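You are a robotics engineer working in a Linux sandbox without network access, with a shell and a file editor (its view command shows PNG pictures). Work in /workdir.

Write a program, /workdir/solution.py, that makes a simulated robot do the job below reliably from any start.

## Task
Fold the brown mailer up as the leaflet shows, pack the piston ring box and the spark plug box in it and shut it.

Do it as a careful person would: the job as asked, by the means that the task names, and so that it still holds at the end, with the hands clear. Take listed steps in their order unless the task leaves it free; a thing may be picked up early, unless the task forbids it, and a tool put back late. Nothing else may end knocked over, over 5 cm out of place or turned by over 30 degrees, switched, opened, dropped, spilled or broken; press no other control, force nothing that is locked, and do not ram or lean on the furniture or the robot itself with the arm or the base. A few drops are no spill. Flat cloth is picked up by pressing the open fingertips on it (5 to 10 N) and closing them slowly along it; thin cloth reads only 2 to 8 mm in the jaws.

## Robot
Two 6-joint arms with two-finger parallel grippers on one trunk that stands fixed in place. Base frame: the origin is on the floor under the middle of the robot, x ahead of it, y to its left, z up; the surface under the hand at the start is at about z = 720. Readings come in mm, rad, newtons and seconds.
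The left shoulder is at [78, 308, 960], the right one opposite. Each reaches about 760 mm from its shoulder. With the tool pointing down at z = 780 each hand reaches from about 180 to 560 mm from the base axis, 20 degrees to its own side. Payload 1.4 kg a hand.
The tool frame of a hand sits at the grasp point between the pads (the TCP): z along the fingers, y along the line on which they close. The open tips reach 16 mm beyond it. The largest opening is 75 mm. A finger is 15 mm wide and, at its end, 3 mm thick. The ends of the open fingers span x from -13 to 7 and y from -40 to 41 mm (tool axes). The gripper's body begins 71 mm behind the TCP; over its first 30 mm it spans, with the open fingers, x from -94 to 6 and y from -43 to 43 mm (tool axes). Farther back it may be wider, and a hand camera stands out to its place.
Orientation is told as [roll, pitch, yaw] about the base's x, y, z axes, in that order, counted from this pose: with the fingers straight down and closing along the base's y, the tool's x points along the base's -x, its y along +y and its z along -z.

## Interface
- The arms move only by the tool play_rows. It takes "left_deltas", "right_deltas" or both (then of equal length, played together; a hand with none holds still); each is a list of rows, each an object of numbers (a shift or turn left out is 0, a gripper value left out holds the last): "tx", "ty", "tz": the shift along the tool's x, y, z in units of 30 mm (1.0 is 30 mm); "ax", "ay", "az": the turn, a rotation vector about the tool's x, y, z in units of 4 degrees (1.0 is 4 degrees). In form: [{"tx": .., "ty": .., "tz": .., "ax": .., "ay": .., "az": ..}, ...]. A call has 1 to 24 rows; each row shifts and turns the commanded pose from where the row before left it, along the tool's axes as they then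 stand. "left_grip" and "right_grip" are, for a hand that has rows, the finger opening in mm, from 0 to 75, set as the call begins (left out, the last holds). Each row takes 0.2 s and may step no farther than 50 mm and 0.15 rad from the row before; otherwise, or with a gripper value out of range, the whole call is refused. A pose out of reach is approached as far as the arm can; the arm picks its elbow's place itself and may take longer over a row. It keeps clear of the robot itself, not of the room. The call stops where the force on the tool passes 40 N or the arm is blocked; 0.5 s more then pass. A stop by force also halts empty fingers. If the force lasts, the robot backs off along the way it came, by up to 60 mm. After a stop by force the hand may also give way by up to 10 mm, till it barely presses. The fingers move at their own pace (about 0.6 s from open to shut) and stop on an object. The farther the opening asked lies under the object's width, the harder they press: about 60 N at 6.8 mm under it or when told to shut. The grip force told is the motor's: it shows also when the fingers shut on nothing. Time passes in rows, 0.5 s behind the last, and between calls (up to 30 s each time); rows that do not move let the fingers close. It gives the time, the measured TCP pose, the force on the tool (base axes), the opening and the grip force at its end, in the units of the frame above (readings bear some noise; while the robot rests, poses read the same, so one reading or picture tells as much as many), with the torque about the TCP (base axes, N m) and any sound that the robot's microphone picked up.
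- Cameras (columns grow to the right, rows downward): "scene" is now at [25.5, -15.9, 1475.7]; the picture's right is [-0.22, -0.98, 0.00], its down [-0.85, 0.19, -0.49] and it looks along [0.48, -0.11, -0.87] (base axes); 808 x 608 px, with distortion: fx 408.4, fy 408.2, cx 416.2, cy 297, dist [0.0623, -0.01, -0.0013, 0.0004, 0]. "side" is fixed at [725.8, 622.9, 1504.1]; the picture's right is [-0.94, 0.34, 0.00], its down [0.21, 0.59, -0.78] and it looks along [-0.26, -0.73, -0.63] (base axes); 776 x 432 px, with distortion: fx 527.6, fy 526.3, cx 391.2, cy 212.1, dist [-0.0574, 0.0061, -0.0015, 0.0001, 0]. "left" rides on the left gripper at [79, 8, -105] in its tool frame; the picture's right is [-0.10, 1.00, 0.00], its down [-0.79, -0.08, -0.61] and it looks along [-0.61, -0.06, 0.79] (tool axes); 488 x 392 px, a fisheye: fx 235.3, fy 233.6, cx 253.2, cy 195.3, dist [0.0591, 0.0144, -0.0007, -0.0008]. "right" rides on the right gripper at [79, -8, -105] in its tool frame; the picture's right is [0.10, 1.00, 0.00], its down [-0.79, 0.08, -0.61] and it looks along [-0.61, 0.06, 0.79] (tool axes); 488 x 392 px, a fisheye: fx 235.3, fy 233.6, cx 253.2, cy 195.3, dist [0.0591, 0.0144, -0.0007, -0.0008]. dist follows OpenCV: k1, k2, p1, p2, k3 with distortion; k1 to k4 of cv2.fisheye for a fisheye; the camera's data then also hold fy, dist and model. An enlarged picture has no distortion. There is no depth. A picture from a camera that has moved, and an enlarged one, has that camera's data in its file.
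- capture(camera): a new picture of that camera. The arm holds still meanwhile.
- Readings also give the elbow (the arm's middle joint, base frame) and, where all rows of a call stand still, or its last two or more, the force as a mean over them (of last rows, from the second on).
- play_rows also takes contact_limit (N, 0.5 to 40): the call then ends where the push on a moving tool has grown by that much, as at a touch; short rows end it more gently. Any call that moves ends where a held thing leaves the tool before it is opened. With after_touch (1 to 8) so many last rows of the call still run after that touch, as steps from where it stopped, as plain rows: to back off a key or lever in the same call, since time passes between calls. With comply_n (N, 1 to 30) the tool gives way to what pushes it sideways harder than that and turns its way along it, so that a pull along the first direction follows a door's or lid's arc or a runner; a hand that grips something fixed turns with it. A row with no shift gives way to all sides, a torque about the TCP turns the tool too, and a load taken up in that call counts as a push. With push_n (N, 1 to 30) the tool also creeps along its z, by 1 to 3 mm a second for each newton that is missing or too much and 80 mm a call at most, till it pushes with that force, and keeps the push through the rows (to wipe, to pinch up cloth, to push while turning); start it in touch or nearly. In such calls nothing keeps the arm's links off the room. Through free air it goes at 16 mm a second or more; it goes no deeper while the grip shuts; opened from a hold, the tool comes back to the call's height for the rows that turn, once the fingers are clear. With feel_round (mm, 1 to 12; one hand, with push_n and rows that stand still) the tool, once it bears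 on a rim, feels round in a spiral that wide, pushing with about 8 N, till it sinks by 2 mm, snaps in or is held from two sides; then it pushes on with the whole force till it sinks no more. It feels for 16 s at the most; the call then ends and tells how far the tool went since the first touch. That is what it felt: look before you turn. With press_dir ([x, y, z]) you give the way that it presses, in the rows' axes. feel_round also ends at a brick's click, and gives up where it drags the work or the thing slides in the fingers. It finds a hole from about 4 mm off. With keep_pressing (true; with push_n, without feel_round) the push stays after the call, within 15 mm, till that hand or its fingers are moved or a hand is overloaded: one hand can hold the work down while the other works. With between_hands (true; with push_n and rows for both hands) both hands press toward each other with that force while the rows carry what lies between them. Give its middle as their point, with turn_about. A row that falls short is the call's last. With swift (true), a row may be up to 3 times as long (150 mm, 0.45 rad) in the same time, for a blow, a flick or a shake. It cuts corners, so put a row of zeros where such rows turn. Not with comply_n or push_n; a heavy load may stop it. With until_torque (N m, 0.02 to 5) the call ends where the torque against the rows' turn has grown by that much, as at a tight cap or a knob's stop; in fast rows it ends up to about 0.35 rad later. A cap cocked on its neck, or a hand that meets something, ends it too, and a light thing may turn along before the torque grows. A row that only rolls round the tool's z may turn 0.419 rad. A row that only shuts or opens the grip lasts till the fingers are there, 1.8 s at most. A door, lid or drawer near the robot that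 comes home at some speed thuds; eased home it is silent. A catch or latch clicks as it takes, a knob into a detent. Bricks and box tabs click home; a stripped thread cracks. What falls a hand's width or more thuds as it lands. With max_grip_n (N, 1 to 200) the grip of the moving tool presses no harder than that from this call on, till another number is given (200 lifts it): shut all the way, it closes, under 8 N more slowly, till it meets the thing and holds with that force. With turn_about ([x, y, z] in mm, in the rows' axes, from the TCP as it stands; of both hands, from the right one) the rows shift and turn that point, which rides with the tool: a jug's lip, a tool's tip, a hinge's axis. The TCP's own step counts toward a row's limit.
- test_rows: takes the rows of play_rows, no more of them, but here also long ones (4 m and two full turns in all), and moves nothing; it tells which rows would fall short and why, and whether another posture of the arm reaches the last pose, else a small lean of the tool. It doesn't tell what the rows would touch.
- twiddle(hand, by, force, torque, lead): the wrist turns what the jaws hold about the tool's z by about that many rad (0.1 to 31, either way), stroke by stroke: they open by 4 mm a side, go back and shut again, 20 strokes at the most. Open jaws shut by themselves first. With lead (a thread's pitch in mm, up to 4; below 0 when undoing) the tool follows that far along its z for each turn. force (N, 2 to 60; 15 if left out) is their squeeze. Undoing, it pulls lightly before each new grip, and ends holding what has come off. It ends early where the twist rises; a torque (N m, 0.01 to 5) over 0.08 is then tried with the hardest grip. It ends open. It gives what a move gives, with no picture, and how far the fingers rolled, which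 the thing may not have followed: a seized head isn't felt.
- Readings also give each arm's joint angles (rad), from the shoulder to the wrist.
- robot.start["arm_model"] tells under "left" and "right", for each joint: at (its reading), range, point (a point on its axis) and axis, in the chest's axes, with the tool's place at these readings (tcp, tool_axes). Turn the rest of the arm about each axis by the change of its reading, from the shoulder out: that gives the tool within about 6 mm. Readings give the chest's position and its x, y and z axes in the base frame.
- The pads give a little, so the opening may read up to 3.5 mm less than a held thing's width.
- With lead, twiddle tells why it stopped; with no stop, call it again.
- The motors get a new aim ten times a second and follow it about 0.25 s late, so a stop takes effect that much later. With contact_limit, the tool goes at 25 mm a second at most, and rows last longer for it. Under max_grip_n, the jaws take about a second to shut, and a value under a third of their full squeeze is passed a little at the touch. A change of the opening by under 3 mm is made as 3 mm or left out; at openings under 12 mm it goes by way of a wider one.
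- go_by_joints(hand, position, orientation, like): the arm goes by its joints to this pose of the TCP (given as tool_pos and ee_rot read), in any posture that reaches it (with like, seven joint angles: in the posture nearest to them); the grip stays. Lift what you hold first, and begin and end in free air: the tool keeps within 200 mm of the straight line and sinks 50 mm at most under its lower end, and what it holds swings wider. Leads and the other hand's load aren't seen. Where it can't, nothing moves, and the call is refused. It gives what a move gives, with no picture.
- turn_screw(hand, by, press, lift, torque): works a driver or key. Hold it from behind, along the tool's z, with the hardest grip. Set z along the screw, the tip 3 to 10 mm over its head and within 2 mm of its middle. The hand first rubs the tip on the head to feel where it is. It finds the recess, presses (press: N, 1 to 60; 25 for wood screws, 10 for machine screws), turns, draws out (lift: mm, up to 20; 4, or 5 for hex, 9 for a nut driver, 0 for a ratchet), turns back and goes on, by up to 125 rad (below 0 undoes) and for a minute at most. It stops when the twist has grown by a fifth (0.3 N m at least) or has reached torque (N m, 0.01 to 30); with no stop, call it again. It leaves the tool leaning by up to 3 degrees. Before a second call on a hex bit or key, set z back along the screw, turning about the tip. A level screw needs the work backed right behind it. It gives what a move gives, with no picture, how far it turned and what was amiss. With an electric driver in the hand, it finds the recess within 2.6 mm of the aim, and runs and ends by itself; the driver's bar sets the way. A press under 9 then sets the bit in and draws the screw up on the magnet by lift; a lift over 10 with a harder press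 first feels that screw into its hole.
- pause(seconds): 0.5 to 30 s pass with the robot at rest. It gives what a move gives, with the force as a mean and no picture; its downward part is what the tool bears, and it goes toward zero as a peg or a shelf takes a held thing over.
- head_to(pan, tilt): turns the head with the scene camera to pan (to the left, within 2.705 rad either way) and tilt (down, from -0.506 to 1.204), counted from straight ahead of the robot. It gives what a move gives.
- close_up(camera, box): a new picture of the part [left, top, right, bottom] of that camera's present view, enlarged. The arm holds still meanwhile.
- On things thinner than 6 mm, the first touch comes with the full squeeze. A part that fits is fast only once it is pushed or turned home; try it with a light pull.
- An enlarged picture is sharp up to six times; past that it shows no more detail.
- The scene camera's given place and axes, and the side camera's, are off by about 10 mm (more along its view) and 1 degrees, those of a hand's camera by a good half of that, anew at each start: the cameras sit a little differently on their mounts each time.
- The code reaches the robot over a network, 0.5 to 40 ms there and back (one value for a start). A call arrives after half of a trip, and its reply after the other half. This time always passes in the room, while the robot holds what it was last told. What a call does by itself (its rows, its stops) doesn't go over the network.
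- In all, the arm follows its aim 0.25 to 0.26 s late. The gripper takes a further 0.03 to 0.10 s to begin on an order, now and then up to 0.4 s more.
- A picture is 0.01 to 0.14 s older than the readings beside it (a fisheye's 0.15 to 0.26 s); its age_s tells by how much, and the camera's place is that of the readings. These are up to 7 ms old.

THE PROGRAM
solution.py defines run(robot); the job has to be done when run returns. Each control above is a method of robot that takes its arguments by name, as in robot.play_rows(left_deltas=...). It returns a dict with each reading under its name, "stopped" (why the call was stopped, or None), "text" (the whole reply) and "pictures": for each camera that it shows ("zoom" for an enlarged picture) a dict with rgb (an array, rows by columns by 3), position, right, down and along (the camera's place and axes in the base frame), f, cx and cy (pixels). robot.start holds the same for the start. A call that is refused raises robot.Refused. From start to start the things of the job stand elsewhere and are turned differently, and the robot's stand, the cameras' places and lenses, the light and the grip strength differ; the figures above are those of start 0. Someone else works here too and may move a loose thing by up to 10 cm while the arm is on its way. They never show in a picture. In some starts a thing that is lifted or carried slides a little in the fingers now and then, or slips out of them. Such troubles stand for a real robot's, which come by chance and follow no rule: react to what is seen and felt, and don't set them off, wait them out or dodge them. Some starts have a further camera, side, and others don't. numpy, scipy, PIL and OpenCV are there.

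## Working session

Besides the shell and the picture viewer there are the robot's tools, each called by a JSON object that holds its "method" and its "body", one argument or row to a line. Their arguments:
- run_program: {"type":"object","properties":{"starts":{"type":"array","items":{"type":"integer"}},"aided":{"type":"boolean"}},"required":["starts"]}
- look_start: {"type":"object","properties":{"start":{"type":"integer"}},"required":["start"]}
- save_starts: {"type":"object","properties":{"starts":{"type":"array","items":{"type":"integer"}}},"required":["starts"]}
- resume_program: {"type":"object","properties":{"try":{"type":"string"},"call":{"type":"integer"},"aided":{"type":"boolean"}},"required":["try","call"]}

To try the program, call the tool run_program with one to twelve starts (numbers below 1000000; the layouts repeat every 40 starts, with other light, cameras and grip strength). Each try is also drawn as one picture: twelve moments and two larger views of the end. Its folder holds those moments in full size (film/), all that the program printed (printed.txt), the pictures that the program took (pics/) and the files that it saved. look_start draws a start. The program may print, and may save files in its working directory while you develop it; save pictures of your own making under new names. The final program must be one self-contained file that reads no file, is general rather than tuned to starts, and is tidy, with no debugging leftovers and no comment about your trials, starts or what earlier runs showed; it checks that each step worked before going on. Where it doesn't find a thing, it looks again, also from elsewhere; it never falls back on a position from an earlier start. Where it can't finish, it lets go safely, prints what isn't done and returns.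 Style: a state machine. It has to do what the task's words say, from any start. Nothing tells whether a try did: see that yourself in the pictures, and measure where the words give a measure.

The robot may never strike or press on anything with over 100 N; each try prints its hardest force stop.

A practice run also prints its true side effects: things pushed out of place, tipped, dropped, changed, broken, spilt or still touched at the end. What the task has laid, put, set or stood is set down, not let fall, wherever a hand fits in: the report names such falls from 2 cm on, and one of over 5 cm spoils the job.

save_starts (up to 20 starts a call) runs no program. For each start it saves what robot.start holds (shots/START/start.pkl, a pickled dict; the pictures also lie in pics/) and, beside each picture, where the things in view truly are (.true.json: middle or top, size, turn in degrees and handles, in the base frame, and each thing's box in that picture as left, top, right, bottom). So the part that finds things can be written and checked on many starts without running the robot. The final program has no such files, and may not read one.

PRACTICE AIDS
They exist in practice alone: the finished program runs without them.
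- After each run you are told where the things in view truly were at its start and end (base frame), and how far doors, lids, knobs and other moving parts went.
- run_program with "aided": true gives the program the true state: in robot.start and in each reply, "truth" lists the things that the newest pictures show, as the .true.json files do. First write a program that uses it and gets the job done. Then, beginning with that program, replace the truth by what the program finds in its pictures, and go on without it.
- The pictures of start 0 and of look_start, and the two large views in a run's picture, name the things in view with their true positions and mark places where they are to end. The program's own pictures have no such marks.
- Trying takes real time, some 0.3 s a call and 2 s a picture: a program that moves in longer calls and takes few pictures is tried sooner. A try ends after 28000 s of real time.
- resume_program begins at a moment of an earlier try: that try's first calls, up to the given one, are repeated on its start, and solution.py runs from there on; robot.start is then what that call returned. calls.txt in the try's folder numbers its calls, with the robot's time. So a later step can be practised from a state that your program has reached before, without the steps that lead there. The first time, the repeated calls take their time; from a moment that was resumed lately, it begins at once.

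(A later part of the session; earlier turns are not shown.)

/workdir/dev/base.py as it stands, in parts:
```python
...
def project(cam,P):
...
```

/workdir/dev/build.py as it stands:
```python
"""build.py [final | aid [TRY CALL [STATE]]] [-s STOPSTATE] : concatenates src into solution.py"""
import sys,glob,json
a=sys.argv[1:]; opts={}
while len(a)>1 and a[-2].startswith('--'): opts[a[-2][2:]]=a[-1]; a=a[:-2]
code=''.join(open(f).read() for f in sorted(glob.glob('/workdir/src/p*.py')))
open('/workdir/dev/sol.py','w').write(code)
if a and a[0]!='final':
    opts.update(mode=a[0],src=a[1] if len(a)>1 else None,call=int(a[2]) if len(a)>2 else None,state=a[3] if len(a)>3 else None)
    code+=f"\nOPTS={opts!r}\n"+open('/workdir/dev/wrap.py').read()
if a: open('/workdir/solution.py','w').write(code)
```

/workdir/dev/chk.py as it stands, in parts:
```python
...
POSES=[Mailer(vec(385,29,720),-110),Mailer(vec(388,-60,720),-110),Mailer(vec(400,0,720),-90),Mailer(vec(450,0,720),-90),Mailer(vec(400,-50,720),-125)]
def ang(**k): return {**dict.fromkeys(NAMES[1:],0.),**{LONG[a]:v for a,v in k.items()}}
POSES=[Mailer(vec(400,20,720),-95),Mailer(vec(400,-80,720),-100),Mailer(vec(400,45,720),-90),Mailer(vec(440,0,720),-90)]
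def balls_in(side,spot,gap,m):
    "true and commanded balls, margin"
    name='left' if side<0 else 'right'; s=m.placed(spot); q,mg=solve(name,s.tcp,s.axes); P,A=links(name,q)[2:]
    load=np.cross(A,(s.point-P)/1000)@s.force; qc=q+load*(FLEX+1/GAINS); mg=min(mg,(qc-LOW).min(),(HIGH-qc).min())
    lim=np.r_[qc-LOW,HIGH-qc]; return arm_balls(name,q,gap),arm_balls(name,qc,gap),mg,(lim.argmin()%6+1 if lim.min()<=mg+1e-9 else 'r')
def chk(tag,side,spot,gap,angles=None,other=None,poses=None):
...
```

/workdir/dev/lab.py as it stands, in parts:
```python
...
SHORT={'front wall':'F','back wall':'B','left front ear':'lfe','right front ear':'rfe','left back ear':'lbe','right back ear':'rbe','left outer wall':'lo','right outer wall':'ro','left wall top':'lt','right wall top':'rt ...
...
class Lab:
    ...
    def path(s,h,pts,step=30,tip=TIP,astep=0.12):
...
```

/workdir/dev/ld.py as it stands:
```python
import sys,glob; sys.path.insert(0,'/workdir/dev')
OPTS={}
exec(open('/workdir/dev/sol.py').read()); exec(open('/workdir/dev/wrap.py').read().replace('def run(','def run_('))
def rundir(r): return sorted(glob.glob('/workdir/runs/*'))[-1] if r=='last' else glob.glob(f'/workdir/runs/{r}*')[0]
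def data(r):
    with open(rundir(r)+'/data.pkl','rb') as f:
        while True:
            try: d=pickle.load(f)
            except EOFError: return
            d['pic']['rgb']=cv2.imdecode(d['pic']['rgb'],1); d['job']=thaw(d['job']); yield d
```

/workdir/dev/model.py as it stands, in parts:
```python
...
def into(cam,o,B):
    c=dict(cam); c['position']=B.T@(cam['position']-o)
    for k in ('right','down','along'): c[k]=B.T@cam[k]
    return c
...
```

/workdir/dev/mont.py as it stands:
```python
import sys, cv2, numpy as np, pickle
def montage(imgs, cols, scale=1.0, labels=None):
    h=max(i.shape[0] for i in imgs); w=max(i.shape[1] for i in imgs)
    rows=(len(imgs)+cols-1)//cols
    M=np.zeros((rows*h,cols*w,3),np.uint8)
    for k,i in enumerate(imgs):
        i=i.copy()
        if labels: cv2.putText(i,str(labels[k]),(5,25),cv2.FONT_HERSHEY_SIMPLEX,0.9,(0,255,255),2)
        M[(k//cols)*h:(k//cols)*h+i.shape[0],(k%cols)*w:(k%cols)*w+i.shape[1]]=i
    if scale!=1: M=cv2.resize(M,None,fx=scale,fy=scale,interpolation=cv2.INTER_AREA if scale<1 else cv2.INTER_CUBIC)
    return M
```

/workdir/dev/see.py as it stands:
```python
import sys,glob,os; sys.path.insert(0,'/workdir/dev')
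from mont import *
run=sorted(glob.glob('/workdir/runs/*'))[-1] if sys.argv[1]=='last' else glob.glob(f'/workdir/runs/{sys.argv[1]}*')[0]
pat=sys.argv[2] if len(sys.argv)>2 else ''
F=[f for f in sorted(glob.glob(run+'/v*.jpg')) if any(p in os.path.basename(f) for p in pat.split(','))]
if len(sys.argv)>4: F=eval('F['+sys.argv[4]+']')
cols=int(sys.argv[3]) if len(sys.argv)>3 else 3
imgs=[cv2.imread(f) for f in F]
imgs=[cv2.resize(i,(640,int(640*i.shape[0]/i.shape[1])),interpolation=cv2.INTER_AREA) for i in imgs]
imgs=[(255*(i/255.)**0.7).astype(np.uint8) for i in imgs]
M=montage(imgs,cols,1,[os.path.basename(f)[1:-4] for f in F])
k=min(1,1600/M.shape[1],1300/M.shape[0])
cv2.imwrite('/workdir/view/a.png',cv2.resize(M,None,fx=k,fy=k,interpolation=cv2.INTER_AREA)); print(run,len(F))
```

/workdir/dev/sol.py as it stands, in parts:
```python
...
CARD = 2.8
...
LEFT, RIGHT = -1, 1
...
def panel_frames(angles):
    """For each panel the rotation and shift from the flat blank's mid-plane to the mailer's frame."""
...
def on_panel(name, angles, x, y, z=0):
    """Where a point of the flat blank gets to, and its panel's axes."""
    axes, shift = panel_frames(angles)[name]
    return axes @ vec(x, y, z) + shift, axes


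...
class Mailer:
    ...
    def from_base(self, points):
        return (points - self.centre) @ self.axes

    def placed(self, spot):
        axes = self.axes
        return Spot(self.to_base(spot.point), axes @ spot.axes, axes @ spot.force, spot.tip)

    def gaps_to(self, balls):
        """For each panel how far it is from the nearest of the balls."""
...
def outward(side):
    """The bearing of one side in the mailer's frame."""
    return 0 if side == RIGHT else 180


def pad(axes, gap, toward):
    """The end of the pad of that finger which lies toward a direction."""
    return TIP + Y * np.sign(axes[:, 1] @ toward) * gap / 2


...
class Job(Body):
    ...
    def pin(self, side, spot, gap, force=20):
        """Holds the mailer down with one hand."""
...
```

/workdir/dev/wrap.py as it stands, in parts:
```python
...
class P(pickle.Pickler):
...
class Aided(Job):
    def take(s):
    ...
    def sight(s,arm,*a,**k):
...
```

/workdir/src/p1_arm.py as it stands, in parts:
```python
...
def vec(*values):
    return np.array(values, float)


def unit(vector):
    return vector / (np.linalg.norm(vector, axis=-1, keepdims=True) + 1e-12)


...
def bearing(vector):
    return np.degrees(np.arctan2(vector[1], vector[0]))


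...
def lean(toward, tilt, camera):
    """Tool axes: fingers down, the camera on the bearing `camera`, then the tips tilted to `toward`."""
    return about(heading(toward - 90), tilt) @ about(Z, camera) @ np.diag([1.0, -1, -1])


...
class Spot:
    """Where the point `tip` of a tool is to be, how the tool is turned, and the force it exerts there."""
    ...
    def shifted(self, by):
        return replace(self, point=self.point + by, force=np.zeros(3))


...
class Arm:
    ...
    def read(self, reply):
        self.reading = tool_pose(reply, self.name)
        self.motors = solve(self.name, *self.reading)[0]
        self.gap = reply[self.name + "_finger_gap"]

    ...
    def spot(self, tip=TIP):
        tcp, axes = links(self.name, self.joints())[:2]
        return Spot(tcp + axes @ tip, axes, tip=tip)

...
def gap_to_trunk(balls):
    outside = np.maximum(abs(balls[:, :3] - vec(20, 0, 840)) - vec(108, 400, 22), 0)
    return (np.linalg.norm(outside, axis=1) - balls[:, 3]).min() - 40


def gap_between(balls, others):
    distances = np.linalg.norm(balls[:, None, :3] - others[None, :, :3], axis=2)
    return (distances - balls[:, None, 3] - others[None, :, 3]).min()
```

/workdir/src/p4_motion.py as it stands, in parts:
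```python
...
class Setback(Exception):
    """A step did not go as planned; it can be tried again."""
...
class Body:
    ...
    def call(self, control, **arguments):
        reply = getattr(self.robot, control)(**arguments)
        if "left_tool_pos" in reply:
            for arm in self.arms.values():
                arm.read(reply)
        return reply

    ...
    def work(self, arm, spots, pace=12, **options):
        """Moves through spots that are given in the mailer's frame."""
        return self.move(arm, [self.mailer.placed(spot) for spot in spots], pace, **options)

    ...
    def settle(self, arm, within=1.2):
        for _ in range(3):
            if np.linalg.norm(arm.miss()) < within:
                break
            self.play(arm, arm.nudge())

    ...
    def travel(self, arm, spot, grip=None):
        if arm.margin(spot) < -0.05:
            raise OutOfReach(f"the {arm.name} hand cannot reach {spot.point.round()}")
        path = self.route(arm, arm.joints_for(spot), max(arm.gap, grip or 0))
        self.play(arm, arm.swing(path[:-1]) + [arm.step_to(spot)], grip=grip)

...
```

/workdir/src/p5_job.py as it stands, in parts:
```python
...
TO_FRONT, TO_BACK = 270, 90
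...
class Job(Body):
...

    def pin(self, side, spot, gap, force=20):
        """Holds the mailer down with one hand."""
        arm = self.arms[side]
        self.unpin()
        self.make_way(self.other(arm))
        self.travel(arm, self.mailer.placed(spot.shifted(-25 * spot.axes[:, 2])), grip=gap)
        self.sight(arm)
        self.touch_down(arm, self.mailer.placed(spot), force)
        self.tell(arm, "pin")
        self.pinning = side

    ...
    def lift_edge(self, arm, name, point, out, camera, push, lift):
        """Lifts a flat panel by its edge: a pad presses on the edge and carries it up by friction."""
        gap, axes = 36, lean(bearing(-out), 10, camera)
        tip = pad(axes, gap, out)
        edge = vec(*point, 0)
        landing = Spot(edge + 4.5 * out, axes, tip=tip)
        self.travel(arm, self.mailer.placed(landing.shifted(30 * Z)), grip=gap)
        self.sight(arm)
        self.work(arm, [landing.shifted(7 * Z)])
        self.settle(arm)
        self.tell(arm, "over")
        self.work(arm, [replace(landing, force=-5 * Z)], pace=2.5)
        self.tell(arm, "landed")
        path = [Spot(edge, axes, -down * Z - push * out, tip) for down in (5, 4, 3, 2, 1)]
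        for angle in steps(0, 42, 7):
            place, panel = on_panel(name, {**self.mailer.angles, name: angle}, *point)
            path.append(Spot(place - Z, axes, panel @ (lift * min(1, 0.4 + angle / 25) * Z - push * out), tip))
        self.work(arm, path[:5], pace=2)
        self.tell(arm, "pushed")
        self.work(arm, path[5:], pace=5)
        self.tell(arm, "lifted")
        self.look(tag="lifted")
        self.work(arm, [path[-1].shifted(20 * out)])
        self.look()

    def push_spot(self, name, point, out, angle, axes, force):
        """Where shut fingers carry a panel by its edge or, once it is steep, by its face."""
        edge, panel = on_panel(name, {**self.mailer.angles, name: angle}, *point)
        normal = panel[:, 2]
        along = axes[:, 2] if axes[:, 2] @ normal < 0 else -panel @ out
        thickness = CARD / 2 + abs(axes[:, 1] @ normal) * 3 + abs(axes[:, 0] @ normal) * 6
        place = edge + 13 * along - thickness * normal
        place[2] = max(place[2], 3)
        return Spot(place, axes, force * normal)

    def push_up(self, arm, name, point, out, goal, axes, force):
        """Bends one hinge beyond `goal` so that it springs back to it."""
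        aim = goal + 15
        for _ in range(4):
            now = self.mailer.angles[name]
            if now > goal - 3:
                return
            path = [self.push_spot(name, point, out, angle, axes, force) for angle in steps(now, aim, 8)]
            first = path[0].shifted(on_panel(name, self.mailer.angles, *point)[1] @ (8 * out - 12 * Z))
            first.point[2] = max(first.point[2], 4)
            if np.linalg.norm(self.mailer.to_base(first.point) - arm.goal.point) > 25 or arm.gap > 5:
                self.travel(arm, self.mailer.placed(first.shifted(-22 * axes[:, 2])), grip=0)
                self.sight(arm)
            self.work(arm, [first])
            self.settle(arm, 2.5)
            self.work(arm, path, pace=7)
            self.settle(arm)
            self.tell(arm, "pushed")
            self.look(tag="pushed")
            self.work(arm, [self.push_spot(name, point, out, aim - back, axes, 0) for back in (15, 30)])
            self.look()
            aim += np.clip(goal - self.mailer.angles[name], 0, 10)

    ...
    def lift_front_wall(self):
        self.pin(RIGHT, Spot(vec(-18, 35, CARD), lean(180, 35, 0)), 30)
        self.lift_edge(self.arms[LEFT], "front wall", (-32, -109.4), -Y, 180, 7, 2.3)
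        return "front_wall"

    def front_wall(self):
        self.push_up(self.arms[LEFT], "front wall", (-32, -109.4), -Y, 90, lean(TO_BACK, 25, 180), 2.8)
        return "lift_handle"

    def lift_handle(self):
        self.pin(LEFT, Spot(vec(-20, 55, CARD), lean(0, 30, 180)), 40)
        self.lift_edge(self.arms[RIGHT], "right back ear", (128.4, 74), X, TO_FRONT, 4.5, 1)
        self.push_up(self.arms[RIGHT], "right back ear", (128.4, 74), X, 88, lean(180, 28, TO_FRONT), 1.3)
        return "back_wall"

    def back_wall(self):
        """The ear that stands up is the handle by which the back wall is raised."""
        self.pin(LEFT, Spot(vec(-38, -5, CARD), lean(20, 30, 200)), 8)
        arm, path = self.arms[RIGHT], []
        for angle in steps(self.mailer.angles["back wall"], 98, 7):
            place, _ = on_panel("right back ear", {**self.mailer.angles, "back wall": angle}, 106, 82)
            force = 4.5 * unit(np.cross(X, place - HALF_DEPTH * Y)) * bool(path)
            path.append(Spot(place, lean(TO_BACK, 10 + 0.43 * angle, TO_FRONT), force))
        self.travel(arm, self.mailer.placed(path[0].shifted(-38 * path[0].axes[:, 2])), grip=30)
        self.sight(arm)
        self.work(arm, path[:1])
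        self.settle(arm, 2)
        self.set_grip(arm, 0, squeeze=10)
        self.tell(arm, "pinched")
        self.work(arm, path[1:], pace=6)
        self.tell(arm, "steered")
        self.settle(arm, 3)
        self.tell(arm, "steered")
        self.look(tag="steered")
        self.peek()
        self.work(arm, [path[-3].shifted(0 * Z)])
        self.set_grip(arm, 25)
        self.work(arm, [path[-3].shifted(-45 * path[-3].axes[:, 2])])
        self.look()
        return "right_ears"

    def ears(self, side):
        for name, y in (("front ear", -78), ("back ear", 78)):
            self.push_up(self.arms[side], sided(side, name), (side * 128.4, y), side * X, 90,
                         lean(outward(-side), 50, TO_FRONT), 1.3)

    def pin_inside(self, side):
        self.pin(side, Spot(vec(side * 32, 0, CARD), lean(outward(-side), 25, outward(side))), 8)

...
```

```bash
cd /workdir/dev; cat >> chk.py <<'EOF'
def part(i): return 'tip' if i<18 and i%9<4 else 'fing' if i<18 else 'body' if i<27 else 'motor' if i<31 else 'stalk' if i<35 else 'cam' if i==35 else ('j5','j5','wrist','knuckle')[i-36] if i<40 else 'fore'
def why(tag,side,spot,gap,work,angles,m=None):
    m=m or POSES[0]; b,c,mg,j=balls_in(side,spot,gap,m); out=[]
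    for s,g in work:
        for mine,o,t in zip((b,c),balls_in(-side,s,g,m),'tc'):
            G=np.linalg.norm(mine[:,None,:3]-o[None,:,:3],axis=2)-mine[:,None,3]-o[None,:,3]; i,k=np.unravel_index(G.argmin(),G.shape); out.append((round(G.min()),t,part(i),part(k),len(out)//2))
    M=replace(m,angles=angles); P=sorted((round(v),OLD.SHORT[k],part(i)) for i in range(len(b)) for k,v in M.gaps_to(b[i:i+1]).items() if panel_frames(angles)[k][0][2,2]<.99)
    print(tag,f'{mg:.2f}',min(out),P[:3],'z',round((b[18:,2]-b[18:,3]).min()-720))
EOF
cat > /tmp/a.py <<'EOF'
import sys; sys.path.insert(0,'/workdir/dev')
from chk import *
s=1; ax=lean(90,30,270); tp=pad(ax,60,-s*X); A=ang(F=90,B=80,lfe=90,lbe=90,rfe=90,rbe=90,lo=90,lt=90,li=90)
W=[(Spot(vec(s*100,8,100),ax,-2*s*X,tp),60),(Spot(vec(s*55,8,90),ax,-2*s*X,tp),60),(Spot(vec(s*42,8,60),ax,-3*Z,tp),60),(Spot(vec(s*82,8,20),ax),10),(Spot(vec(s*70,0,100),lean(outward(-s),55,270),-2*s*X),0)]
for x,y,cam,tilt,to in ((-20,0,180,30,0),(-20,0,195,35,15),(-20,5,210,35,30),(-10,5,210,42,30),(-25,5,225,35,45),(-40,10,240,35,60),(-15,0,270,35,10),(-15,0,240,40,20)):
    why(f'{x},{y} {cam} {tilt} {to}',-1,Spot(vec(x,y,3),lean(to,tilt,cam),-15*Z),0,W,A)
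W=[]
for B in (0,30,60,94):
    p,_=on_panel('right back ear',ang(B=B,rbe=90),106,82); W.append((Spot(p,lean(90,10+B*.43,270),4.5*unit(np.cross(X,p-50.5*Y))),3))
for x,y,cam,tilt,to in ((-45,-5,180,40,0),(-45,0,200,40,20),(-55,5,210,40,30),(-55,5,225,35,45)):
    why(f'{x},{y} {cam} {tilt} {to}',-1,Spot(vec(x,y,3),lean(to,tilt,cam),-15*Z),0,W,ang(F=90,B=94))
EOF
python3 /tmp/a.py
```

```text
-20,0 180 30 0 0.98 (-3, 't', 'fing', 'fing', 2) [(-10, 'tf', 'j5'), (2, 'tf', 'j5'), (13, 'li', 'fing')] z 61
-20,0 195 35 15 1.02 (1, 't', 'body', 'fing', 2) [(5, 'li', 'fing'), (5, 'lt', 'fing'), (8, 'li', 'body')] z 48
-20,5 210 35 30 0.94 (-4, 't', 'body', 'fing', 2) [(6, 'li', 'fing'), (6, 'lt', 'fing'), (8, 'li', 'body')] z 48
-10,5 210 42 30 0.85 (-2, 't', 'body', 'fing', 2) [(2, 'F', 'body'), (2, 'li', 'body'), (2, 'lt', 'body')] z 31
-25,5 225 35 45 0.88 (-2, 't', 'body', 'fing', 2) [(5, 'li', 'fing'), (5, 'lt', 'fing'), (6, 'F', 'fing')] z 48
-40,10 240 35 60 0.84 (11, 't', 'body', 'fing', 2) [(-4, 'li', 'fing'), (-4, 'lt', 'fing'), (3, 'lo', 'fing')] z 48
-15,0 270 35 10 0.97 (50, 't', 'body', 'fing', 2) [(-19, 'lid', 'body'), (-18, 'lid', 'body'), (-18, 'lw', 'body')] z 49
-15,0 240 40 20 1.01 (29, 't', 'body', 'fing', 2) [(-9, 'lid', 'body'), (-9, 'lo', 'body'), (-9, 'lt', 'body')] z 45
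-45,-5 180 40 0 0.88 (57, 't', 'fing', 'body', 2) [(-2, 'lid', 'body'), (0, 'lid', 'body'), (0, 'lw', 'body')] z 36
-45,0 200 40 20 0.87 (53, 't', 'fing', 'body', 2) [(-4, 'lid', 'body'), (2, 'tf', 'j5'), (3, 'lw', 'body')] z 36
-55,5 210 40 30 0.81 (60, 't', 'body', 'body', 3) [(-7, 'lid', 'body'), (-6, 'lw', 'body'), (5, 'F', 'body')] z 36
-55,5 225 35 45 0.82 (46, 't', 'body', 'body', 2) [(-9, 'lid', 'body'), (-8, 'lw', 'body'), (-1, 'lid', 'fing')] z 48
```

```bash
cd /workdir/dev; cat >> chk.py <<'EOF'
def search_pin(side,work,states,gap,x0,lo,hi,bonus=lambda x:0,force=16,n=500):
    WB=[[np.vstack(x) for x in zip(*[balls_in(-side,s,g,m)[:2] for s,g in work])] for m in POSES]; rng=np.random.default_rng(0)
    up=[[k for k,f in panel_frames(a).items() if f[0][2,2]<.99] for a in states]
    def f(x):
        sp=Spot(vec(x[0],x[1],3),lean(x[2],x[3],x[4]),-force*Z); b=balls_in(side,sp,gap,POSES[0])[0]; pg=99; og=99; mg=9
        for a,u in zip(states,up):
            g=replace(POSES[0],angles=a).gaps_to(b); pg=min([pg]+[g[k]+5*(k in('lid','tuck flap') or 'wing' in k) for k in u])
        for m,w in zip(POSES,WB):
            b,c,g,_=balls_in(side,sp,gap,m); og=min(og,gap_between(b,w[0]),gap_between(c,w[1]),gap_to_trunk(c)); mg=min(mg,g)
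        return min(pg*3,og,mg*100,40)+bonus(x),round(pg),round(og),round(mg,2)
    x=vec(*x0); best=f(x)
    for i in range(n):
        y=np.clip(x+rng.normal(size=5)*[6,4,15,5,15]*rng.choice([.3,1,2]),lo,hi); r=f(y)
        if r[0]>best[0]: x,best=y,r
    print('  x,y,toward,tilt,cam',x.round(),best)
EOF
cat > /tmp/a.py <<'EOF'
import sys; sys.path.insert(0,'/workdir/dev')
from chk import *
s=1; ax=lean(90,30,270); tp=pad(ax,55,-s*X); A=ang(F=90,B=80,lfe=90,lbe=90,rfe=90,rbe=90,lo=90,lt=90,li=90)
W=[(Spot(vec(s*55,8,90),ax,-2*s*X,tp),55),(Spot(vec(s*44,8,60),ax,-3*Z,tp),55),(Spot(vec(s*82,8,20),ax),10),(Spot(vec(s*70,0,100),lean(outward(-s),55,270),-2*s*X),0)]
for x0 in ((-25,0,25,38,235),(-25,-10,60,20,285),(-25,0,10,35,190)): search_pin(-1,W,[A],0,x0,(-60,-12,-30,0,150),(0,12,120,50,330),lambda x:x[0]/20)
W=[]
for B in (0,30,60,94):
    p,_=on_panel('right back ear',ang(B=B,rbe=90),106,82); W.append((Spot(p,lean(90,10+B*.43,270),4.5*unit(np.cross(X,p-50.5*Y))),3))
for x0 in ((-45,0,25,38,235),(-45,-5,0,40,180),(-60,10,30,48,300)): search_pin(-1,W,[ang(F=90,B=94)],0,x0,(-65,-15,-30,0,150),(0,25,120,50,330),lambda x:x[0]/10)
EOF
python3 /tmp/a.py
```

```text
  x,y,toward,tilt,cam [-27.   1.  54.  25. 267.] (np.float64(19.46138481607799), 7, 21, np.float64(0.74))
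  x,y,toward,tilt,cam [-26.  -8.  50.  21. 275.] (np.float64(24.610191670918), 9, 26, np.float64(0.69))
  x,y,toward,tilt,cam [-20.  -0.   2.  36. 174.] (np.float64(10.047450926377328), 4, 11, np.float64(0.72))
  x,y,toward,tilt,cam [-55.   2.  77.  33. 272.] (np.float64(7.110508383644759), 4, 31, np.float64(0.73))
  x,y,toward,tilt,cam [-48. -13.  -4.  38. 176.] (np.float64(27.5172343740504), 11, 55, np.float64(0.78))
  x,y,toward,tilt,cam [-65.  11.  32.  48. 297.] (np.float64(25.090800552824987), 11, 70, np.float64(0.71))
```

```bash
cd /workdir
python3 - <<'EOF'
s=open('src/p5_job.py').read()
s=s.replace("gap, axes = 36,","gap, axes = 32,")
s=s.replace('''    def push_spot(self, name, point, out, angle, axes, force):
        """Where shut fingers carry a panel by its edge or, once it is steep, by its face."""
        edge, panel = on_panel(name, {**self.mailer.angles, name: angle}, *point)
        normal = panel[:, 2]
''','''    def push_spot(self, name, point, out, angle, attitude, force):
        """Where shut fingers carry a panel by its edge or, once it is steep, by its face."""
        edge, panel = on_panel(name, {**self.mailer.angles, name: angle}, *point)
        normal, axes = panel[:, 2], attitude(angle)
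''').replace("        return Spot(place, axes, force * normal)\n","        grip = max(0, -1.3 * axes[:, 2] @ normal - 0.3)\n        return Spot(place, axes, force * (normal - grip * panel @ out))\n")
s=s.replace("goal, axes, force):","goal, attitude, force):").replace("angle, axes, force) for","angle, attitude, force) for").replace("first.shifted(-22 * axes[:, 2])","first.shifted(-22 * first.axes[:, 2])").replace("aim - back, axes, 0)","aim - back, attitude, 0)")
s=s.replace('''Spot(vec(-18, 35, CARD), lean(180, 35, 0)), 30)''','''Spot(vec(28, 36, CARD), lean(185, 46, 5)), 75, force=18)''')
s=s.replace('''(-32, -109.4), -Y, 180, 7, 2.3)''','''(-42, -109.4), -Y, 180, 6, 2.3)''')
s=s.replace('''(-32, -109.4), -Y, 90, lean(TO_BACK, 25, 180), 2.8)''','''(-42, -109.4), -Y, 90,
                     lambda angle: lean(TO_BACK, 10 + angle / 4.5, 180), 2.8)''')
s=s.replace("Spot(vec(-20, 55, CARD), lean(0, 30, 180)), 40)","Spot(vec(-20, 65, CARD), lean(30, 35, 210)), 50)")
s=s.replace("88, lean(180, 28, TO_FRONT), 1.3)","88,\n                     lambda angle: lean(180, 28, TO_FRONT), 1.3)")
s=s.replace("Spot(vec(-38, -5, CARD), lean(20, 30, 200)), 8)","Spot(vec(-46, -13, CARD), lean(-4, 38, 176)), 0)")
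s=s.replace("                         lean(outward(-side), 50, TO_FRONT), 1.3)","                         lambda angle: lean(outward(-side), 50, TO_FRONT), 1.3)")
s=s.replace("Spot(vec(side * 32, 0, CARD), lean(outward(-side), 25, outward(side))), 8)","Spot(vec(side * 26, -8, CARD), lean(90 + side * 40, 21, 270 - side * 5)), 0)")
s=s.replace("force=20):","force=16):")
open('src/p5_job.py','w').write(s)
EOF
python3 dev/build.py aid 029_start5 113 --stop lift_handle
```

```text
(no output)
```

{"method": "resume_program", "body": {
  "try": "029_start5",
  "call": 113,
  "aided": true
}}

```text
start 5: the program ran to its end; ended at 265 s after 62 calls; force stops 0; side effects: spares mailer is still touched; spares mailer back is still touched; picture: runs/033_start5/film.png
truly, at the start (base frame, mm): brown mailer middle [341.0, -71.0, 721.0], turned -121.0 degrees; piston ring box middle [530.0, 145.0, 728.0], turned -90.0 degrees; brown mailer inside top [344.0, -73.0, 723.0], turned -121.0 degrees; spark plug box middle [362.0, 154.0, 730.0], turned 167.0 degrees; brown mailer right back ear middle [353.0, -201.0, 721.0], turned to 0.0 degrees (shut 90.0, open 0.0); brown mailer right lid wing middle [426.0, -236.0, 721.0], turned to 0.0 degrees (shut 90.0, open 0.0); brown mailer back wall middle [409.0, -113.0, 721.0], turned to -0.0 degrees (shut 90.0, open 0.0); brown mailer lid middle [476.0, -154.0, 721.0], turned to -0.0 degrees (shut 90.0, open 0.0); brown mailer right outer wall middle [280.0, -170.0, 721.0], turned to -0.0 degrees (shut 90.0, open 0.0); brown mailer right wall top middle [263.0, -198.0, 721.0], turned to -0.0 degrees (shut 90.0, open 0.0); brown mailer right inner wall middle [247.0, -225.0, 721.0], turned to -0.0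 degrees (shut 90.0, open 0.0); brown mailer tuck flap middle [540.0, -193.0, 721.0], turned to -0.0 degrees (shut 90.0, open 0.0); lapping stick middle [350.0, -370.0, 729.0], turned -127.0 degrees; brown mailer left inner wall middle [435.0, 83.0, 721.0], turned to -0.0 degrees (shut 90.0, open 0.0); brown mailer left lid wing middle [526.0, -72.0, 721.0], turned to 0.0 degrees (shut 90.0, open 0.0); brown mailer left back ear middle [462.0, -23.0, 721.0], turned to 0.0 degrees (shut 90.0, open 0.0)
truly, at the end (base frame, mm): brown mailer middle [400.0, 22.0, 721.0], turned -97.0 degrees; piston ring box middle [600.0, 366.0, 728.0], turned 7.0 degrees; brown mailer inside top [404.0, 21.0, 723.0], turned -97.0 degrees; spark plug box middle [595.0, 208.0, 730.0], turned 167.0 degrees; brown mailer back wall middle [479.0, 11.0, 721.0], turned to -0.0 degrees (shut 90.0, open 0.0); brown mailer right back ear middle [464.0, -92.0, 722.0], turned to 0.1 degrees (shut 90.0, open 0.0); brown mailer front wall middle [321.0, 32.0, 722.0], turned to 0.6 degrees (shut 90.0, open 0.0); brown mailer right outer wall middle [385.0, -93.0, 722.0], turned to 0.0 degrees (shut 90.0, open 0.0); brown mailer left front ear middle [335.0, 135.0, 722.0], turned to 0.0 degrees (shut 90.0, open 0.0); brown mailer left outer wall middle [414.0, 136.0, 722.0], turned to 0.0 degrees (shut 90.0, open 0.0); brown mailer right wall top middle [381.0, -125.0, 722.0], turned to -0.0 degrees (shut 90.0, open 0.0); brown mailer lid middle [557.0, 1.0, 721.0], turned to 0.0 degrees (shut 90.0, open 0.0); brown mailer left wall top middle [419.0, 169.0, 722.0], turned to -0.1 degrees (shut 90.0, open 0.0); brown mailer right lid wing middle [545.0, -94.0, 722.0], turned to 0.0 degrees (shut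 90.0, open 0.0); brown mailer right front ear middle [308.0, -72.0, 722.0], turned to 0.1 degrees (shut 90.0, open 0.0); brown mailer left back ear middle [491.0, 115.0, 722.0], turned to 0.0 degrees (shut 90.0, open 0.0)
truly, parts that move: brown mailer right back ear turns from 90 (shut) to 0 (open) degrees: 0 at the start, 0 to 0.1 on the way, 0.1 at the end; brown mailer right lid wing turns from 90 (shut) to 0 (open) degrees: 0 at the start, 0 to 0 on the way, 0 at the end; brown mailer back wall turns from 90 (shut) to 0 (open) degrees: -0 at the start, -0 to -0 on the way, -0 at the end; brown mailer lid turns from 90 (shut) to 0 (open) degrees: -0 at the start, -0 to -0 on the way, 0 at the end; brown mailer right outer wall turns from 90 (shut) to 0 (open) degrees: -0 at the start, -0 to -0 on the way, 0 at the end; brown mailer right wall top turns from 90 (shut) to 0 (open) degrees: -0 at the start, -0 to -0 on the way, -0 at the end; brown mailer right inner wall turns from 90 (shut) to 0 (open) degrees: -0 at the start, -0 to -0 on the way, 0 at the end; brown mailer tuck flap turns from 90 (shut) to 0 (open) degrees: -0 at the start, -0 to -0 on the way, -0 at the end
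== [113] lift_front_wall
[116] SIGHT r corr [-1.6  4.6  4.6] inl 101 / 119
   [119] pin r goal [28.  36.   2.8] miss [ 4.9 -7.6 -6.6] F [ 1.  -0.5 21.2] gap 74.8
[121] SIGHT l corr [ 3.5 -4.3 -5.8] inl 172 / 212
   [123] over l goal [ -42.  -113.9    7. ] miss [-0.3  1.  -0.6] F [ 0.1 -0.6 -1.6] gap 32.1
   [124] landed l goal [ -42.  -113.9    0. ] miss [-3.9 -0.1 -1.2] F [1.  0.2 9.1] gap 31.9
   [125] pushed l goal [ -42.  -109.4    0. ] miss [-3.7  3.   1.5] F [ 0.1 -7.4  1.9] gap 32.6
   [126] lifted l goal [-42.  -94.3  39.8] miss [-12.  -32.2  -6.2] F [ 0.6 -0.9 -0.8] gap 31.9
[127] LOOK lifted box 400,22,0 -97 t0 | 
[129] LOOK  box 400,22,0 -97 t0 | 
== [129] front_wall
[131] SIGHT l corr [ 1.6 -1.1 -0.6] inl 166 / 239
   [136] pushed l goal [-42.  -41.9  46.6] miss [-5.9 -4.4 -3.5] F [ 0.2  0.7 -1.2] gap 0.0
[137] LOOK pushed box 400,22,0 -97 t0 | 
[139] LOOK  box 400,22,0 -97 t0 | 
[141] SIGHT l corr [1.6 0.8 0.8] inl 177 / 238
   [149] pushed l goal [-42.  -33.7  44.2] miss [ 2.1 -1.3 -0.9] F [ 0.9  0.9 -1.2] gap 0.0
[150] LOOK pushed box 400,22,0 -97 t0 | 
[152] LOOK  box 400,22,0 -97 t0 | 
[154] SIGHT l corr [0.3 0.1 0. ] inl 178 / 240
   [160] pushed l goal [-42.  -26.   40.3] miss [2.1 1.3 0.7] F [-0.3  0.8  0.7] gap 0.0
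[161] LOOK pushed box 400,22,0 -97 t0 | 
[163] LOOK  box 400,22,0 -97 t0 | 
[165] SIGHT l corr [-0.1 -0.2 -0.1] inl 175 / 239
   [172] pushed l goal [-42.  -19.2  35. ] miss [-0.9  0.2  2.2] F [-0.4 -0.5  1.7] gap 0.0
[173] LOOK pushed box 400,22,0 -97 t0 | 
[175] LOOK  box 400,22,0 -97 t0 | 
== [175] stop before lift_handle
```

```bash
cd /workdir; python3 dev/see.py last v116,v121,v127,v131 2; grep -E '^\[(11[5-9]|12[0-8])\]' runs/033*/log.txt | cut -c1-220
```

```text
/workdir/runs/033_start5 4
[115] r n21 goal [45.9 37.6 20.2] ff [0. 0. 0.] miss [ 0.8 -4.7 -0.2] rot [-0.5 -0.3 -0.1] F [ 0.8 -3.3 -0.2] g 74.8 | lead [ 0.4  1.  -0.8 -0.7 -0.5 -1. ] lack [ 0.2 -0.4  0.8 -0.   0.1  0.5]
[117] r n2 goal [28.  36.   9.8] ff [0. 0. 0.] miss [ 0.9 -2.6 -0.1] rot [-0.3 -0.4 -0.1] F [ 1.1 -2.2  1.3] g 74.8 | lead [ 0.4  1.  -0.8 -0.7  0.5  1. ] lack [ 0.2 -0.3  0.4  0.2  0.2  0.2]
[118] r n1 goal [28.  36.   9.8] ff [0. 0. 0.] miss [-1.4  1.   1.6] rot [-0.1  0.1  0.1] F [-0.1 -0.   1.3] g 74.8 | lead [ 0.6 -1.   0.8  0.7  0.7  1.2] lack [ 0.   0.  -0.6  0.5 -0.2 -0. ]
[119] r n8 goal [28.  36.   2.8] ff [  0.   0. -18.] miss [ 4.9 -7.6 -6.6] rot [-1.2 -1.1  0.1] F [ 1.  -0.5 21.2] g 74.8 | lead [ 0.4  1.   0.4 -0.7  0.5  1. ] lack [ 0.1  0.3  0.7  0.8  0.2 -0.2]
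[120] l n13 goal [ -42.  -113.9   30. ] ff [0. 0. 0.] miss [2.3 0.6 2. ] rot [ 0.  -0.2  0.2] F [-0.1  0.8 -0.4] g 32.1 | lead [ 0.4  1.   0.8 -0.7  0.5 -1. ] lack [ 0.1 -0.1 -0.5  0.5 -0.1  0.4]
[122] l n2 goal [ -42.  -113.9    7. ] ff [0. 0. 0.] miss [1.3 2.2 1.6] rot [-0.2 -0.6  1. ] F [-0.7 -0.3  0.7] g 32.1 | lead [ 0.4  1.   0.8 -0.7  0.5 -1. ] lack [-0.5 -0.1 -0.5  0.4 -0.5  0.6]
[123] l n1 goal [ -42.  -113.9    7. ] ff [0. 0. 0.] miss [-0.3  1.  -0.6] rot [ 0.4 -0.  -0.1] F [ 0.1 -0.6 -1.6] g 32.1 | lead [-0.4 -1.  -0.8  0.7 -0.5  1. ] lack [-0.   0.   0.2 -0.5  0.2 -0.1]
[124] l n4 goal [ -42.  -113.9    0. ] ff [ 0.  0. -5.] miss [-3.9 -0.1 -1.2] rot [0.2 0.6 0.2] F [1.  0.2 9.1] g 31.9 | lead [-0.4  1.   0.1 -0.7 -0.5  1. ] lack [-0.2  0.1  0.4 -0.2  0.5 -0.1]
[125] l n9 goal [ -42.  -109.4    0. ] ff [-0.  6. -1.] miss [-3.7  3.   1.5] rot [1.  0.6 0.1] F [ 0.1 -7.4  1.9] g 32.6 | lead [-0.4  1.  -0.8  0.7 -0.5 -1. ] lack [-0.2 -0.4  0.5 -0.5  1.1 -0.2]
[126] l n13 goal [-42.  -94.3  39.8] ff [ 0.   6.  -2.3] miss [-12.  -32.2  -6.2] rot [-6.8  2.2  0.4] F [ 0.6 -0.9 -0.8] g 31.9 | lead [-0.4 -1.  -0.8  0.7 -0.5 -1. ] lack [ 0.6  0.1  0.8  5.9 -2.7  1.5]
[128] l n2 goal [ -42.  -114.3   39.8] ff [0. 0. 0.] miss [-0.2 -4.2  0.2] rot [-0.9  0.  -0. ] F [ 0.7  1.  -0.4] g 32.1 | lead [ 0.4 -1.   0.8 -0.7  0.5  1. ] lack [ 0.2 -0.1  0.   0.7 -0.5  0.2]
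```

View /workdir/view/a.png

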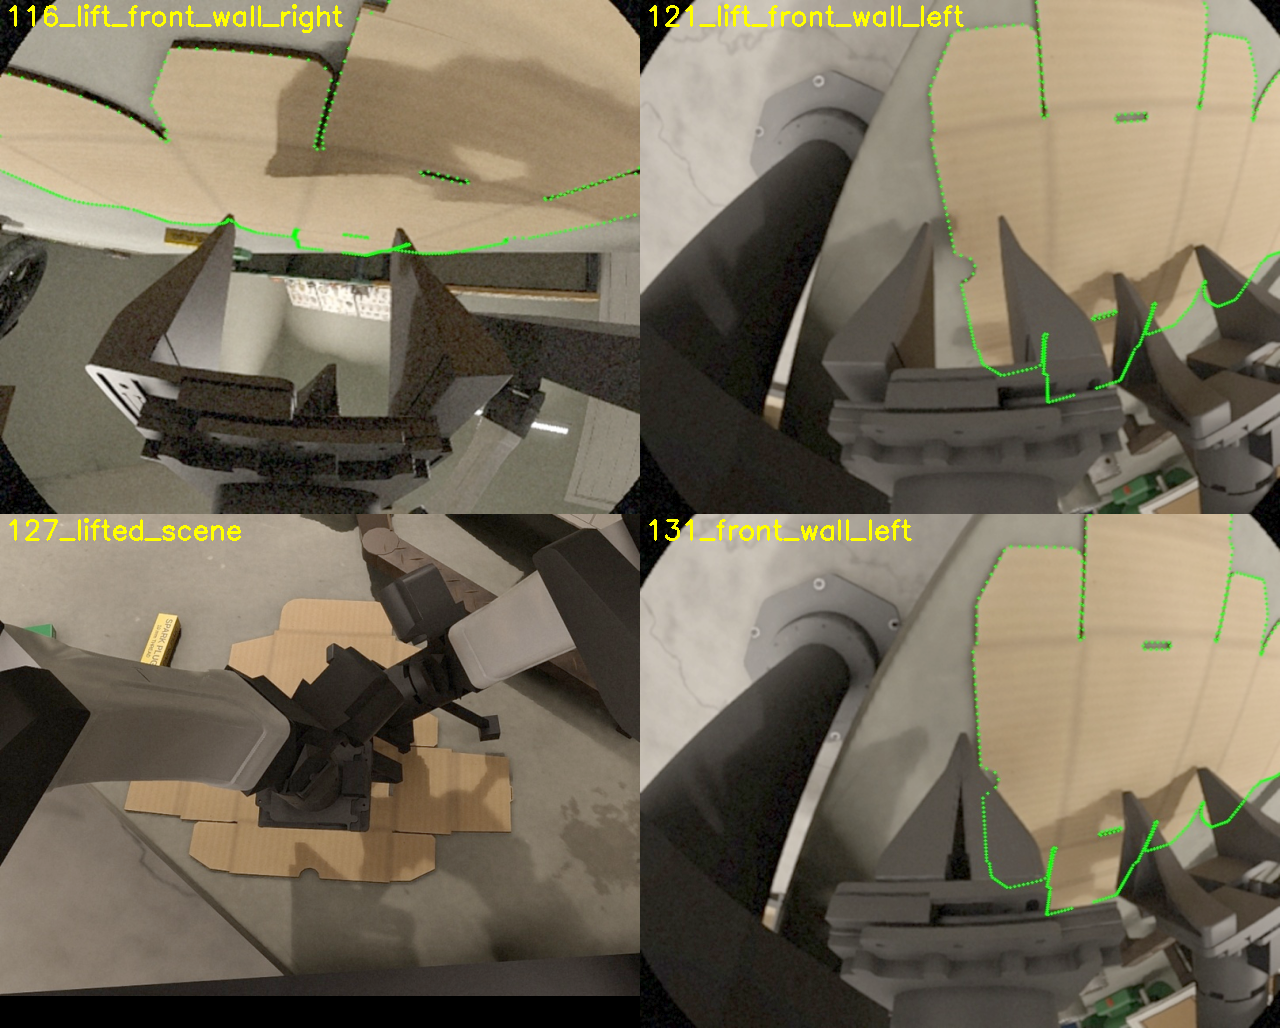

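```bash
cd /workdir; cat >> dev/wrap.py <<'EOF'
def tipcam(s,arm,tag,h=30):
    c=getattr(s,'handcam',{}).get(arm.name)
    if c is None:
        c=s.call('capture',camera=arm.name)['pictures'][arm.name]; c={k:v for k,v in OLD.into(c,*arm.reading).items() if k!='rgb'}; s.handcam={**getattr(s,'handcam',{}),arm.name:c}
    u=OLD.project(c,arm.goal.tip)[0]; r=s.call('close_up',camera=arm.name,box=[int(u[0]-h*1.25),int(u[1]-h),int(u[0]+h*1.25),int(u[1]+h)]); t=s.take()
    cv2.imwrite(f'v{s.robot.n:03d}_{tag}_tip.jpg',r['pictures']['zoom']['rgb'][...,::-1]); m=s.mailer
    print(f'[{s.robot.n}] {tag} at',m.from_base(arm.spot(arm.goal.tip).point),'ff',arm.goal.force@m.axes,'F',np.array(s.robot.last[arm.name+'_ft_force'])@m.axes,t,' '.join(f"{OLD.SHORT[k]}={v:.1f}" for k,v in m.angles.items() if abs(v)>.5))
Job.tipcam=tipcam
EOF
cat > dev/exp.py <<'EOF'
def exp(self):
    self.pin(RIGHT, Spot(vec(28, 36, CARD), lean(185, 46, 5)), 75, force=18)
    arm,name,point,out,camera,push,lift=self.arms[LEFT], "front wall", (-42, -109.4), -Y, 180, 6, 2.3
    gap, axes = 32, lean(bearing(-out), 10, camera); tip = pad(axes, gap, out); edge = vec(*point, 0)
    landing = Spot(edge + 4.5 * out, axes, tip=tip)
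    self.travel(arm, self.mailer.placed(landing.shifted(30 * Z)), grip=gap); self.sight(arm)
    self.work(arm, [landing.shifted(7 * Z)]); self.settle(arm); self.tipcam(arm,'over')
    self.work(arm, [replace(landing, force=-5 * Z)], pace=2.5); self.tipcam(arm,'landed')
    self.work(arm,[Spot(edge, axes, -5 * Z - push * out, tip)],pace=2); self.tipcam(arm,'push')
    self.work(arm,[Spot(edge, axes, -1 * Z - push * out, tip)],pace=2); self.tipcam(arm,'light')
    for angle in (0,3,7,12,20):
        place, panel = on_panel(name, {**self.mailer.angles, name: angle}, *point)
        self.work(arm,[Spot(place - Z, axes, panel @ (lift * min(1, 0.4 + angle / 25) * Z - push * out), tip)],pace=3); self.tipcam(arm,f'a{angle}')
    return 'done'
Job.exp=exp
EOF
python3 dev/build.py aid 029_start5 113 exp
```

```text
(no output)
```

{"method": "resume_program", "body": {
  "try": "029_start5",
  "call": 113,
  "aided": true
}}

```text
start 5: the program ran to its end; ended at 216 s after 27 calls; force stops 0; side effects: spares mailer is still touched; spares mailer back is still touched; picture: runs/034_start5/film.png
truly, at the start (base frame, mm): brown mailer middle [341.0, -71.0, 721.0], turned -121.0 degrees; piston ring box middle [530.0, 145.0, 728.0], turned -90.0 degrees; brown mailer inside top [344.0, -73.0, 723.0], turned -121.0 degrees; spark plug box middle [362.0, 154.0, 730.0], turned 167.0 degrees; brown mailer right back ear middle [353.0, -201.0, 721.0], turned to 0.0 degrees (shut 90.0, open 0.0); brown mailer right lid wing middle [426.0, -236.0, 721.0], turned to 0.0 degrees (shut 90.0, open 0.0); brown mailer back wall middle [409.0, -113.0, 721.0], turned to -0.0 degrees (shut 90.0, open 0.0); brown mailer lid middle [476.0, -154.0, 721.0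], turned to -0.0 degrees (shut 90.0, open 0.0); brown mailer right outer wall middle [280.0, -170.0, 721.0], turned to -0.0 degrees (shut 90.0, open 0.0); brown mailer right wall top middle [263.0, -198.0, 721.0], turned to -0.0 degrees (shut 90.0, open 0.0); brown mailer right inner wall middle [247.0, -225.0, 721.0], turned to -0.0 degrees (shut 90.0, open 0.0); brown mailer tuck flap middle [540.0, -193.0, 721.0], turned to -0.0 degrees (shut 90.0, open 0.0); lapping stick middle [350.0, -370.0, 729.0], turned -127.0 degrees; brown mailer left inner wall middle [435.0, 83.0, 721.0], turned to -0.0 degrees (shut 90.0, open 0.0); brown mailer left lid wing middle [526.0, -72.0, 721.0], turned to 0.0 degrees (shut 90.0, open 0.0); brown mailer left back ear middle [462.0, -23.0, 721.0], turned to 0.0 degrees (shut 90.0, open 0.0)
truly, at the end (base frame, mm): brown mailer middle [402.0, 22.0, 721.0], turned -98.0 degrees; piston ring box middle [600.0, 366.0, 728.0], turned 7.0 degrees; brown mailer inside top [406.0, 21.0, 723.0], turned -98.0 degrees; spark plug box middle [595.0, 208.0, 730.0], turned 167.0 degrees; brown mailer back wall middle [481.0, 10.0, 721.0], turned to -0.0 degrees (shut 90.0, open 0.0); brown mailer front wall middle [323.0, 33.0, 722.0], turned to 0.1 degrees (shut 90.0, open 0.0); brown mailer right back ear middle [465.0, -93.0, 722.0], turned to 0.1 degrees (shut 90.0, open 0.0); brown mailer right outer wall middle [385.0, -92.0, 722.0], turned to 0.0 degrees (shut 90.0, open 0.0); brown mailer left front ear middle [339.0, 137.0, 722.0], turned to 0.0 degrees (shut 90.0, open 0.0); brown mailer left outer wall middle [418.0, 136.0, 722.0], turned to 0.0 degrees (shut 90.0, open 0.0); brown mailer right wall top middle [381.0, -125.0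, 722.0], turned to -0.0 degrees (shut 90.0, open 0.0); brown mailer lid middle [559.0, -1.0, 721.0], turned to 0.0 degrees (shut 90.0, open 0.0); brown mailer right lid wing middle [545.0, -96.0, 722.0], turned to 0.0 degrees (shut 90.0, open 0.0); brown mailer right front ear middle [309.0, -70.0, 722.0], turned to 0.1 degrees (shut 90.0, open 0.0); brown mailer left wall top middle [423.0, 169.0, 722.0], turned to -0.1 degrees (shut 90.0, open 0.0); brown mailer left back ear middle [495.0, 114.0, 722.0], turned to 0.0 degrees (shut 90.0, open 0.0)
truly, parts that move: brown mailer right back ear turns from 90 (shut) to 0 (open) degrees: 0 at the start, 0 to 0.1 on the way, 0.1 at the end; brown mailer right lid wing turns from 90 (shut) to 0 (open) degrees: 0 at the start, 0 to 0 on the way, 0 at the end; brown mailer back wall turns from 90 (shut) to 0 (open) degrees: -0 at the start, -0 to -0 on the way, -0 at the end; brown mailer lid turns from 90 (shut) to 0 (open) degrees: -0 at the start, -0 to -0 on the way, 0 at the end; brown mailer right outer wall turns from 90 (shut) to 0 (open) degrees: -0 at the start, -0 to -0 on the way, 0 at the end; brown mailer right wall top turns from 90 (shut) to 0 (open) degrees: -0 at the start, -0 to -0 on the way, -0 at the end; brown mailer right inner wall turns from 90 (shut) to 0 (open) degrees: -0 at the start, -0 to -0 on the way, 0 at the end; brown mailer tuck flap turns from 90 (shut) to 0 (open) degrees: -0 at the start, -0 to -0 on the way, -0 at the end
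== [113] exp
[116] SIGHT r corr [-0.8  3.5  4.4] inl 102 / 120
   [118] pin r goal [28.  36.   2.8] miss [ 4.  -9.7 -6.6] F [-0.2  0.1 20.9] gap 74.8
[120] SIGHT l corr [ 3.7 -4.  -5.4] inl 174 / 213
[124] over at [ -41.9 -114.     6.3] ff [0. 0. 0.] F [-0.4 -0.8 -1.2] box 398,22,0 -97 t0 |  
[126] landed at [ -38.1 -112.8    1.6] ff [ 0.  0. -5.] F [ 1.7 -0.8  9.7] box 398,22,0 -97 t0 |  
[128] push at [ -37.5 -112.1   -0.7] ff [-0.  6. -5.] F [-0.  -7.9  6.9] box 398,22,0 -97 t0 |  
[130] light at [ -38.  -112.    -0.9] ff [-0.  6. -1.] F [ 1.  -7.5  0.5] box 399,22,0 -97 t0 |  
[132] a0 at [ -37.2 -112.7   -0.5] ff [-0.1  6.   0.9] F [-0.1 -6.2  0.4] box 401,22,0 -98 t0 |  
[134] a3 at [-28.1 -70.   17.9] ff [-0.   6.1  0.9] F [-0.2 -0.1 -0.9] box 402,22,0 -98 t0 |  
[136] a7 at [-24.8 -64.8  21.8] ff [-0.   6.1  0.8] F [-0.5  0.  -1.4] box 402,22,0 -98 t0 |  
[138] a12 at [-25.2 -63.7  27.7] ff [0.  6.3 0.7] F [-0.  -0.5 -0.8] box 402,22,0 -98 t0 |  
[140] a20 at [-26.3 -61.3  33.1] ff [-0.   6.4  0.1] F [ 1.  -0.1 -1.8] box 402,22,0 -98 t0 |
```

```bash
cd /workdir; python3 dev/see.py last _tip 3
```

```text
/workdir/runs/034_start5 9
```

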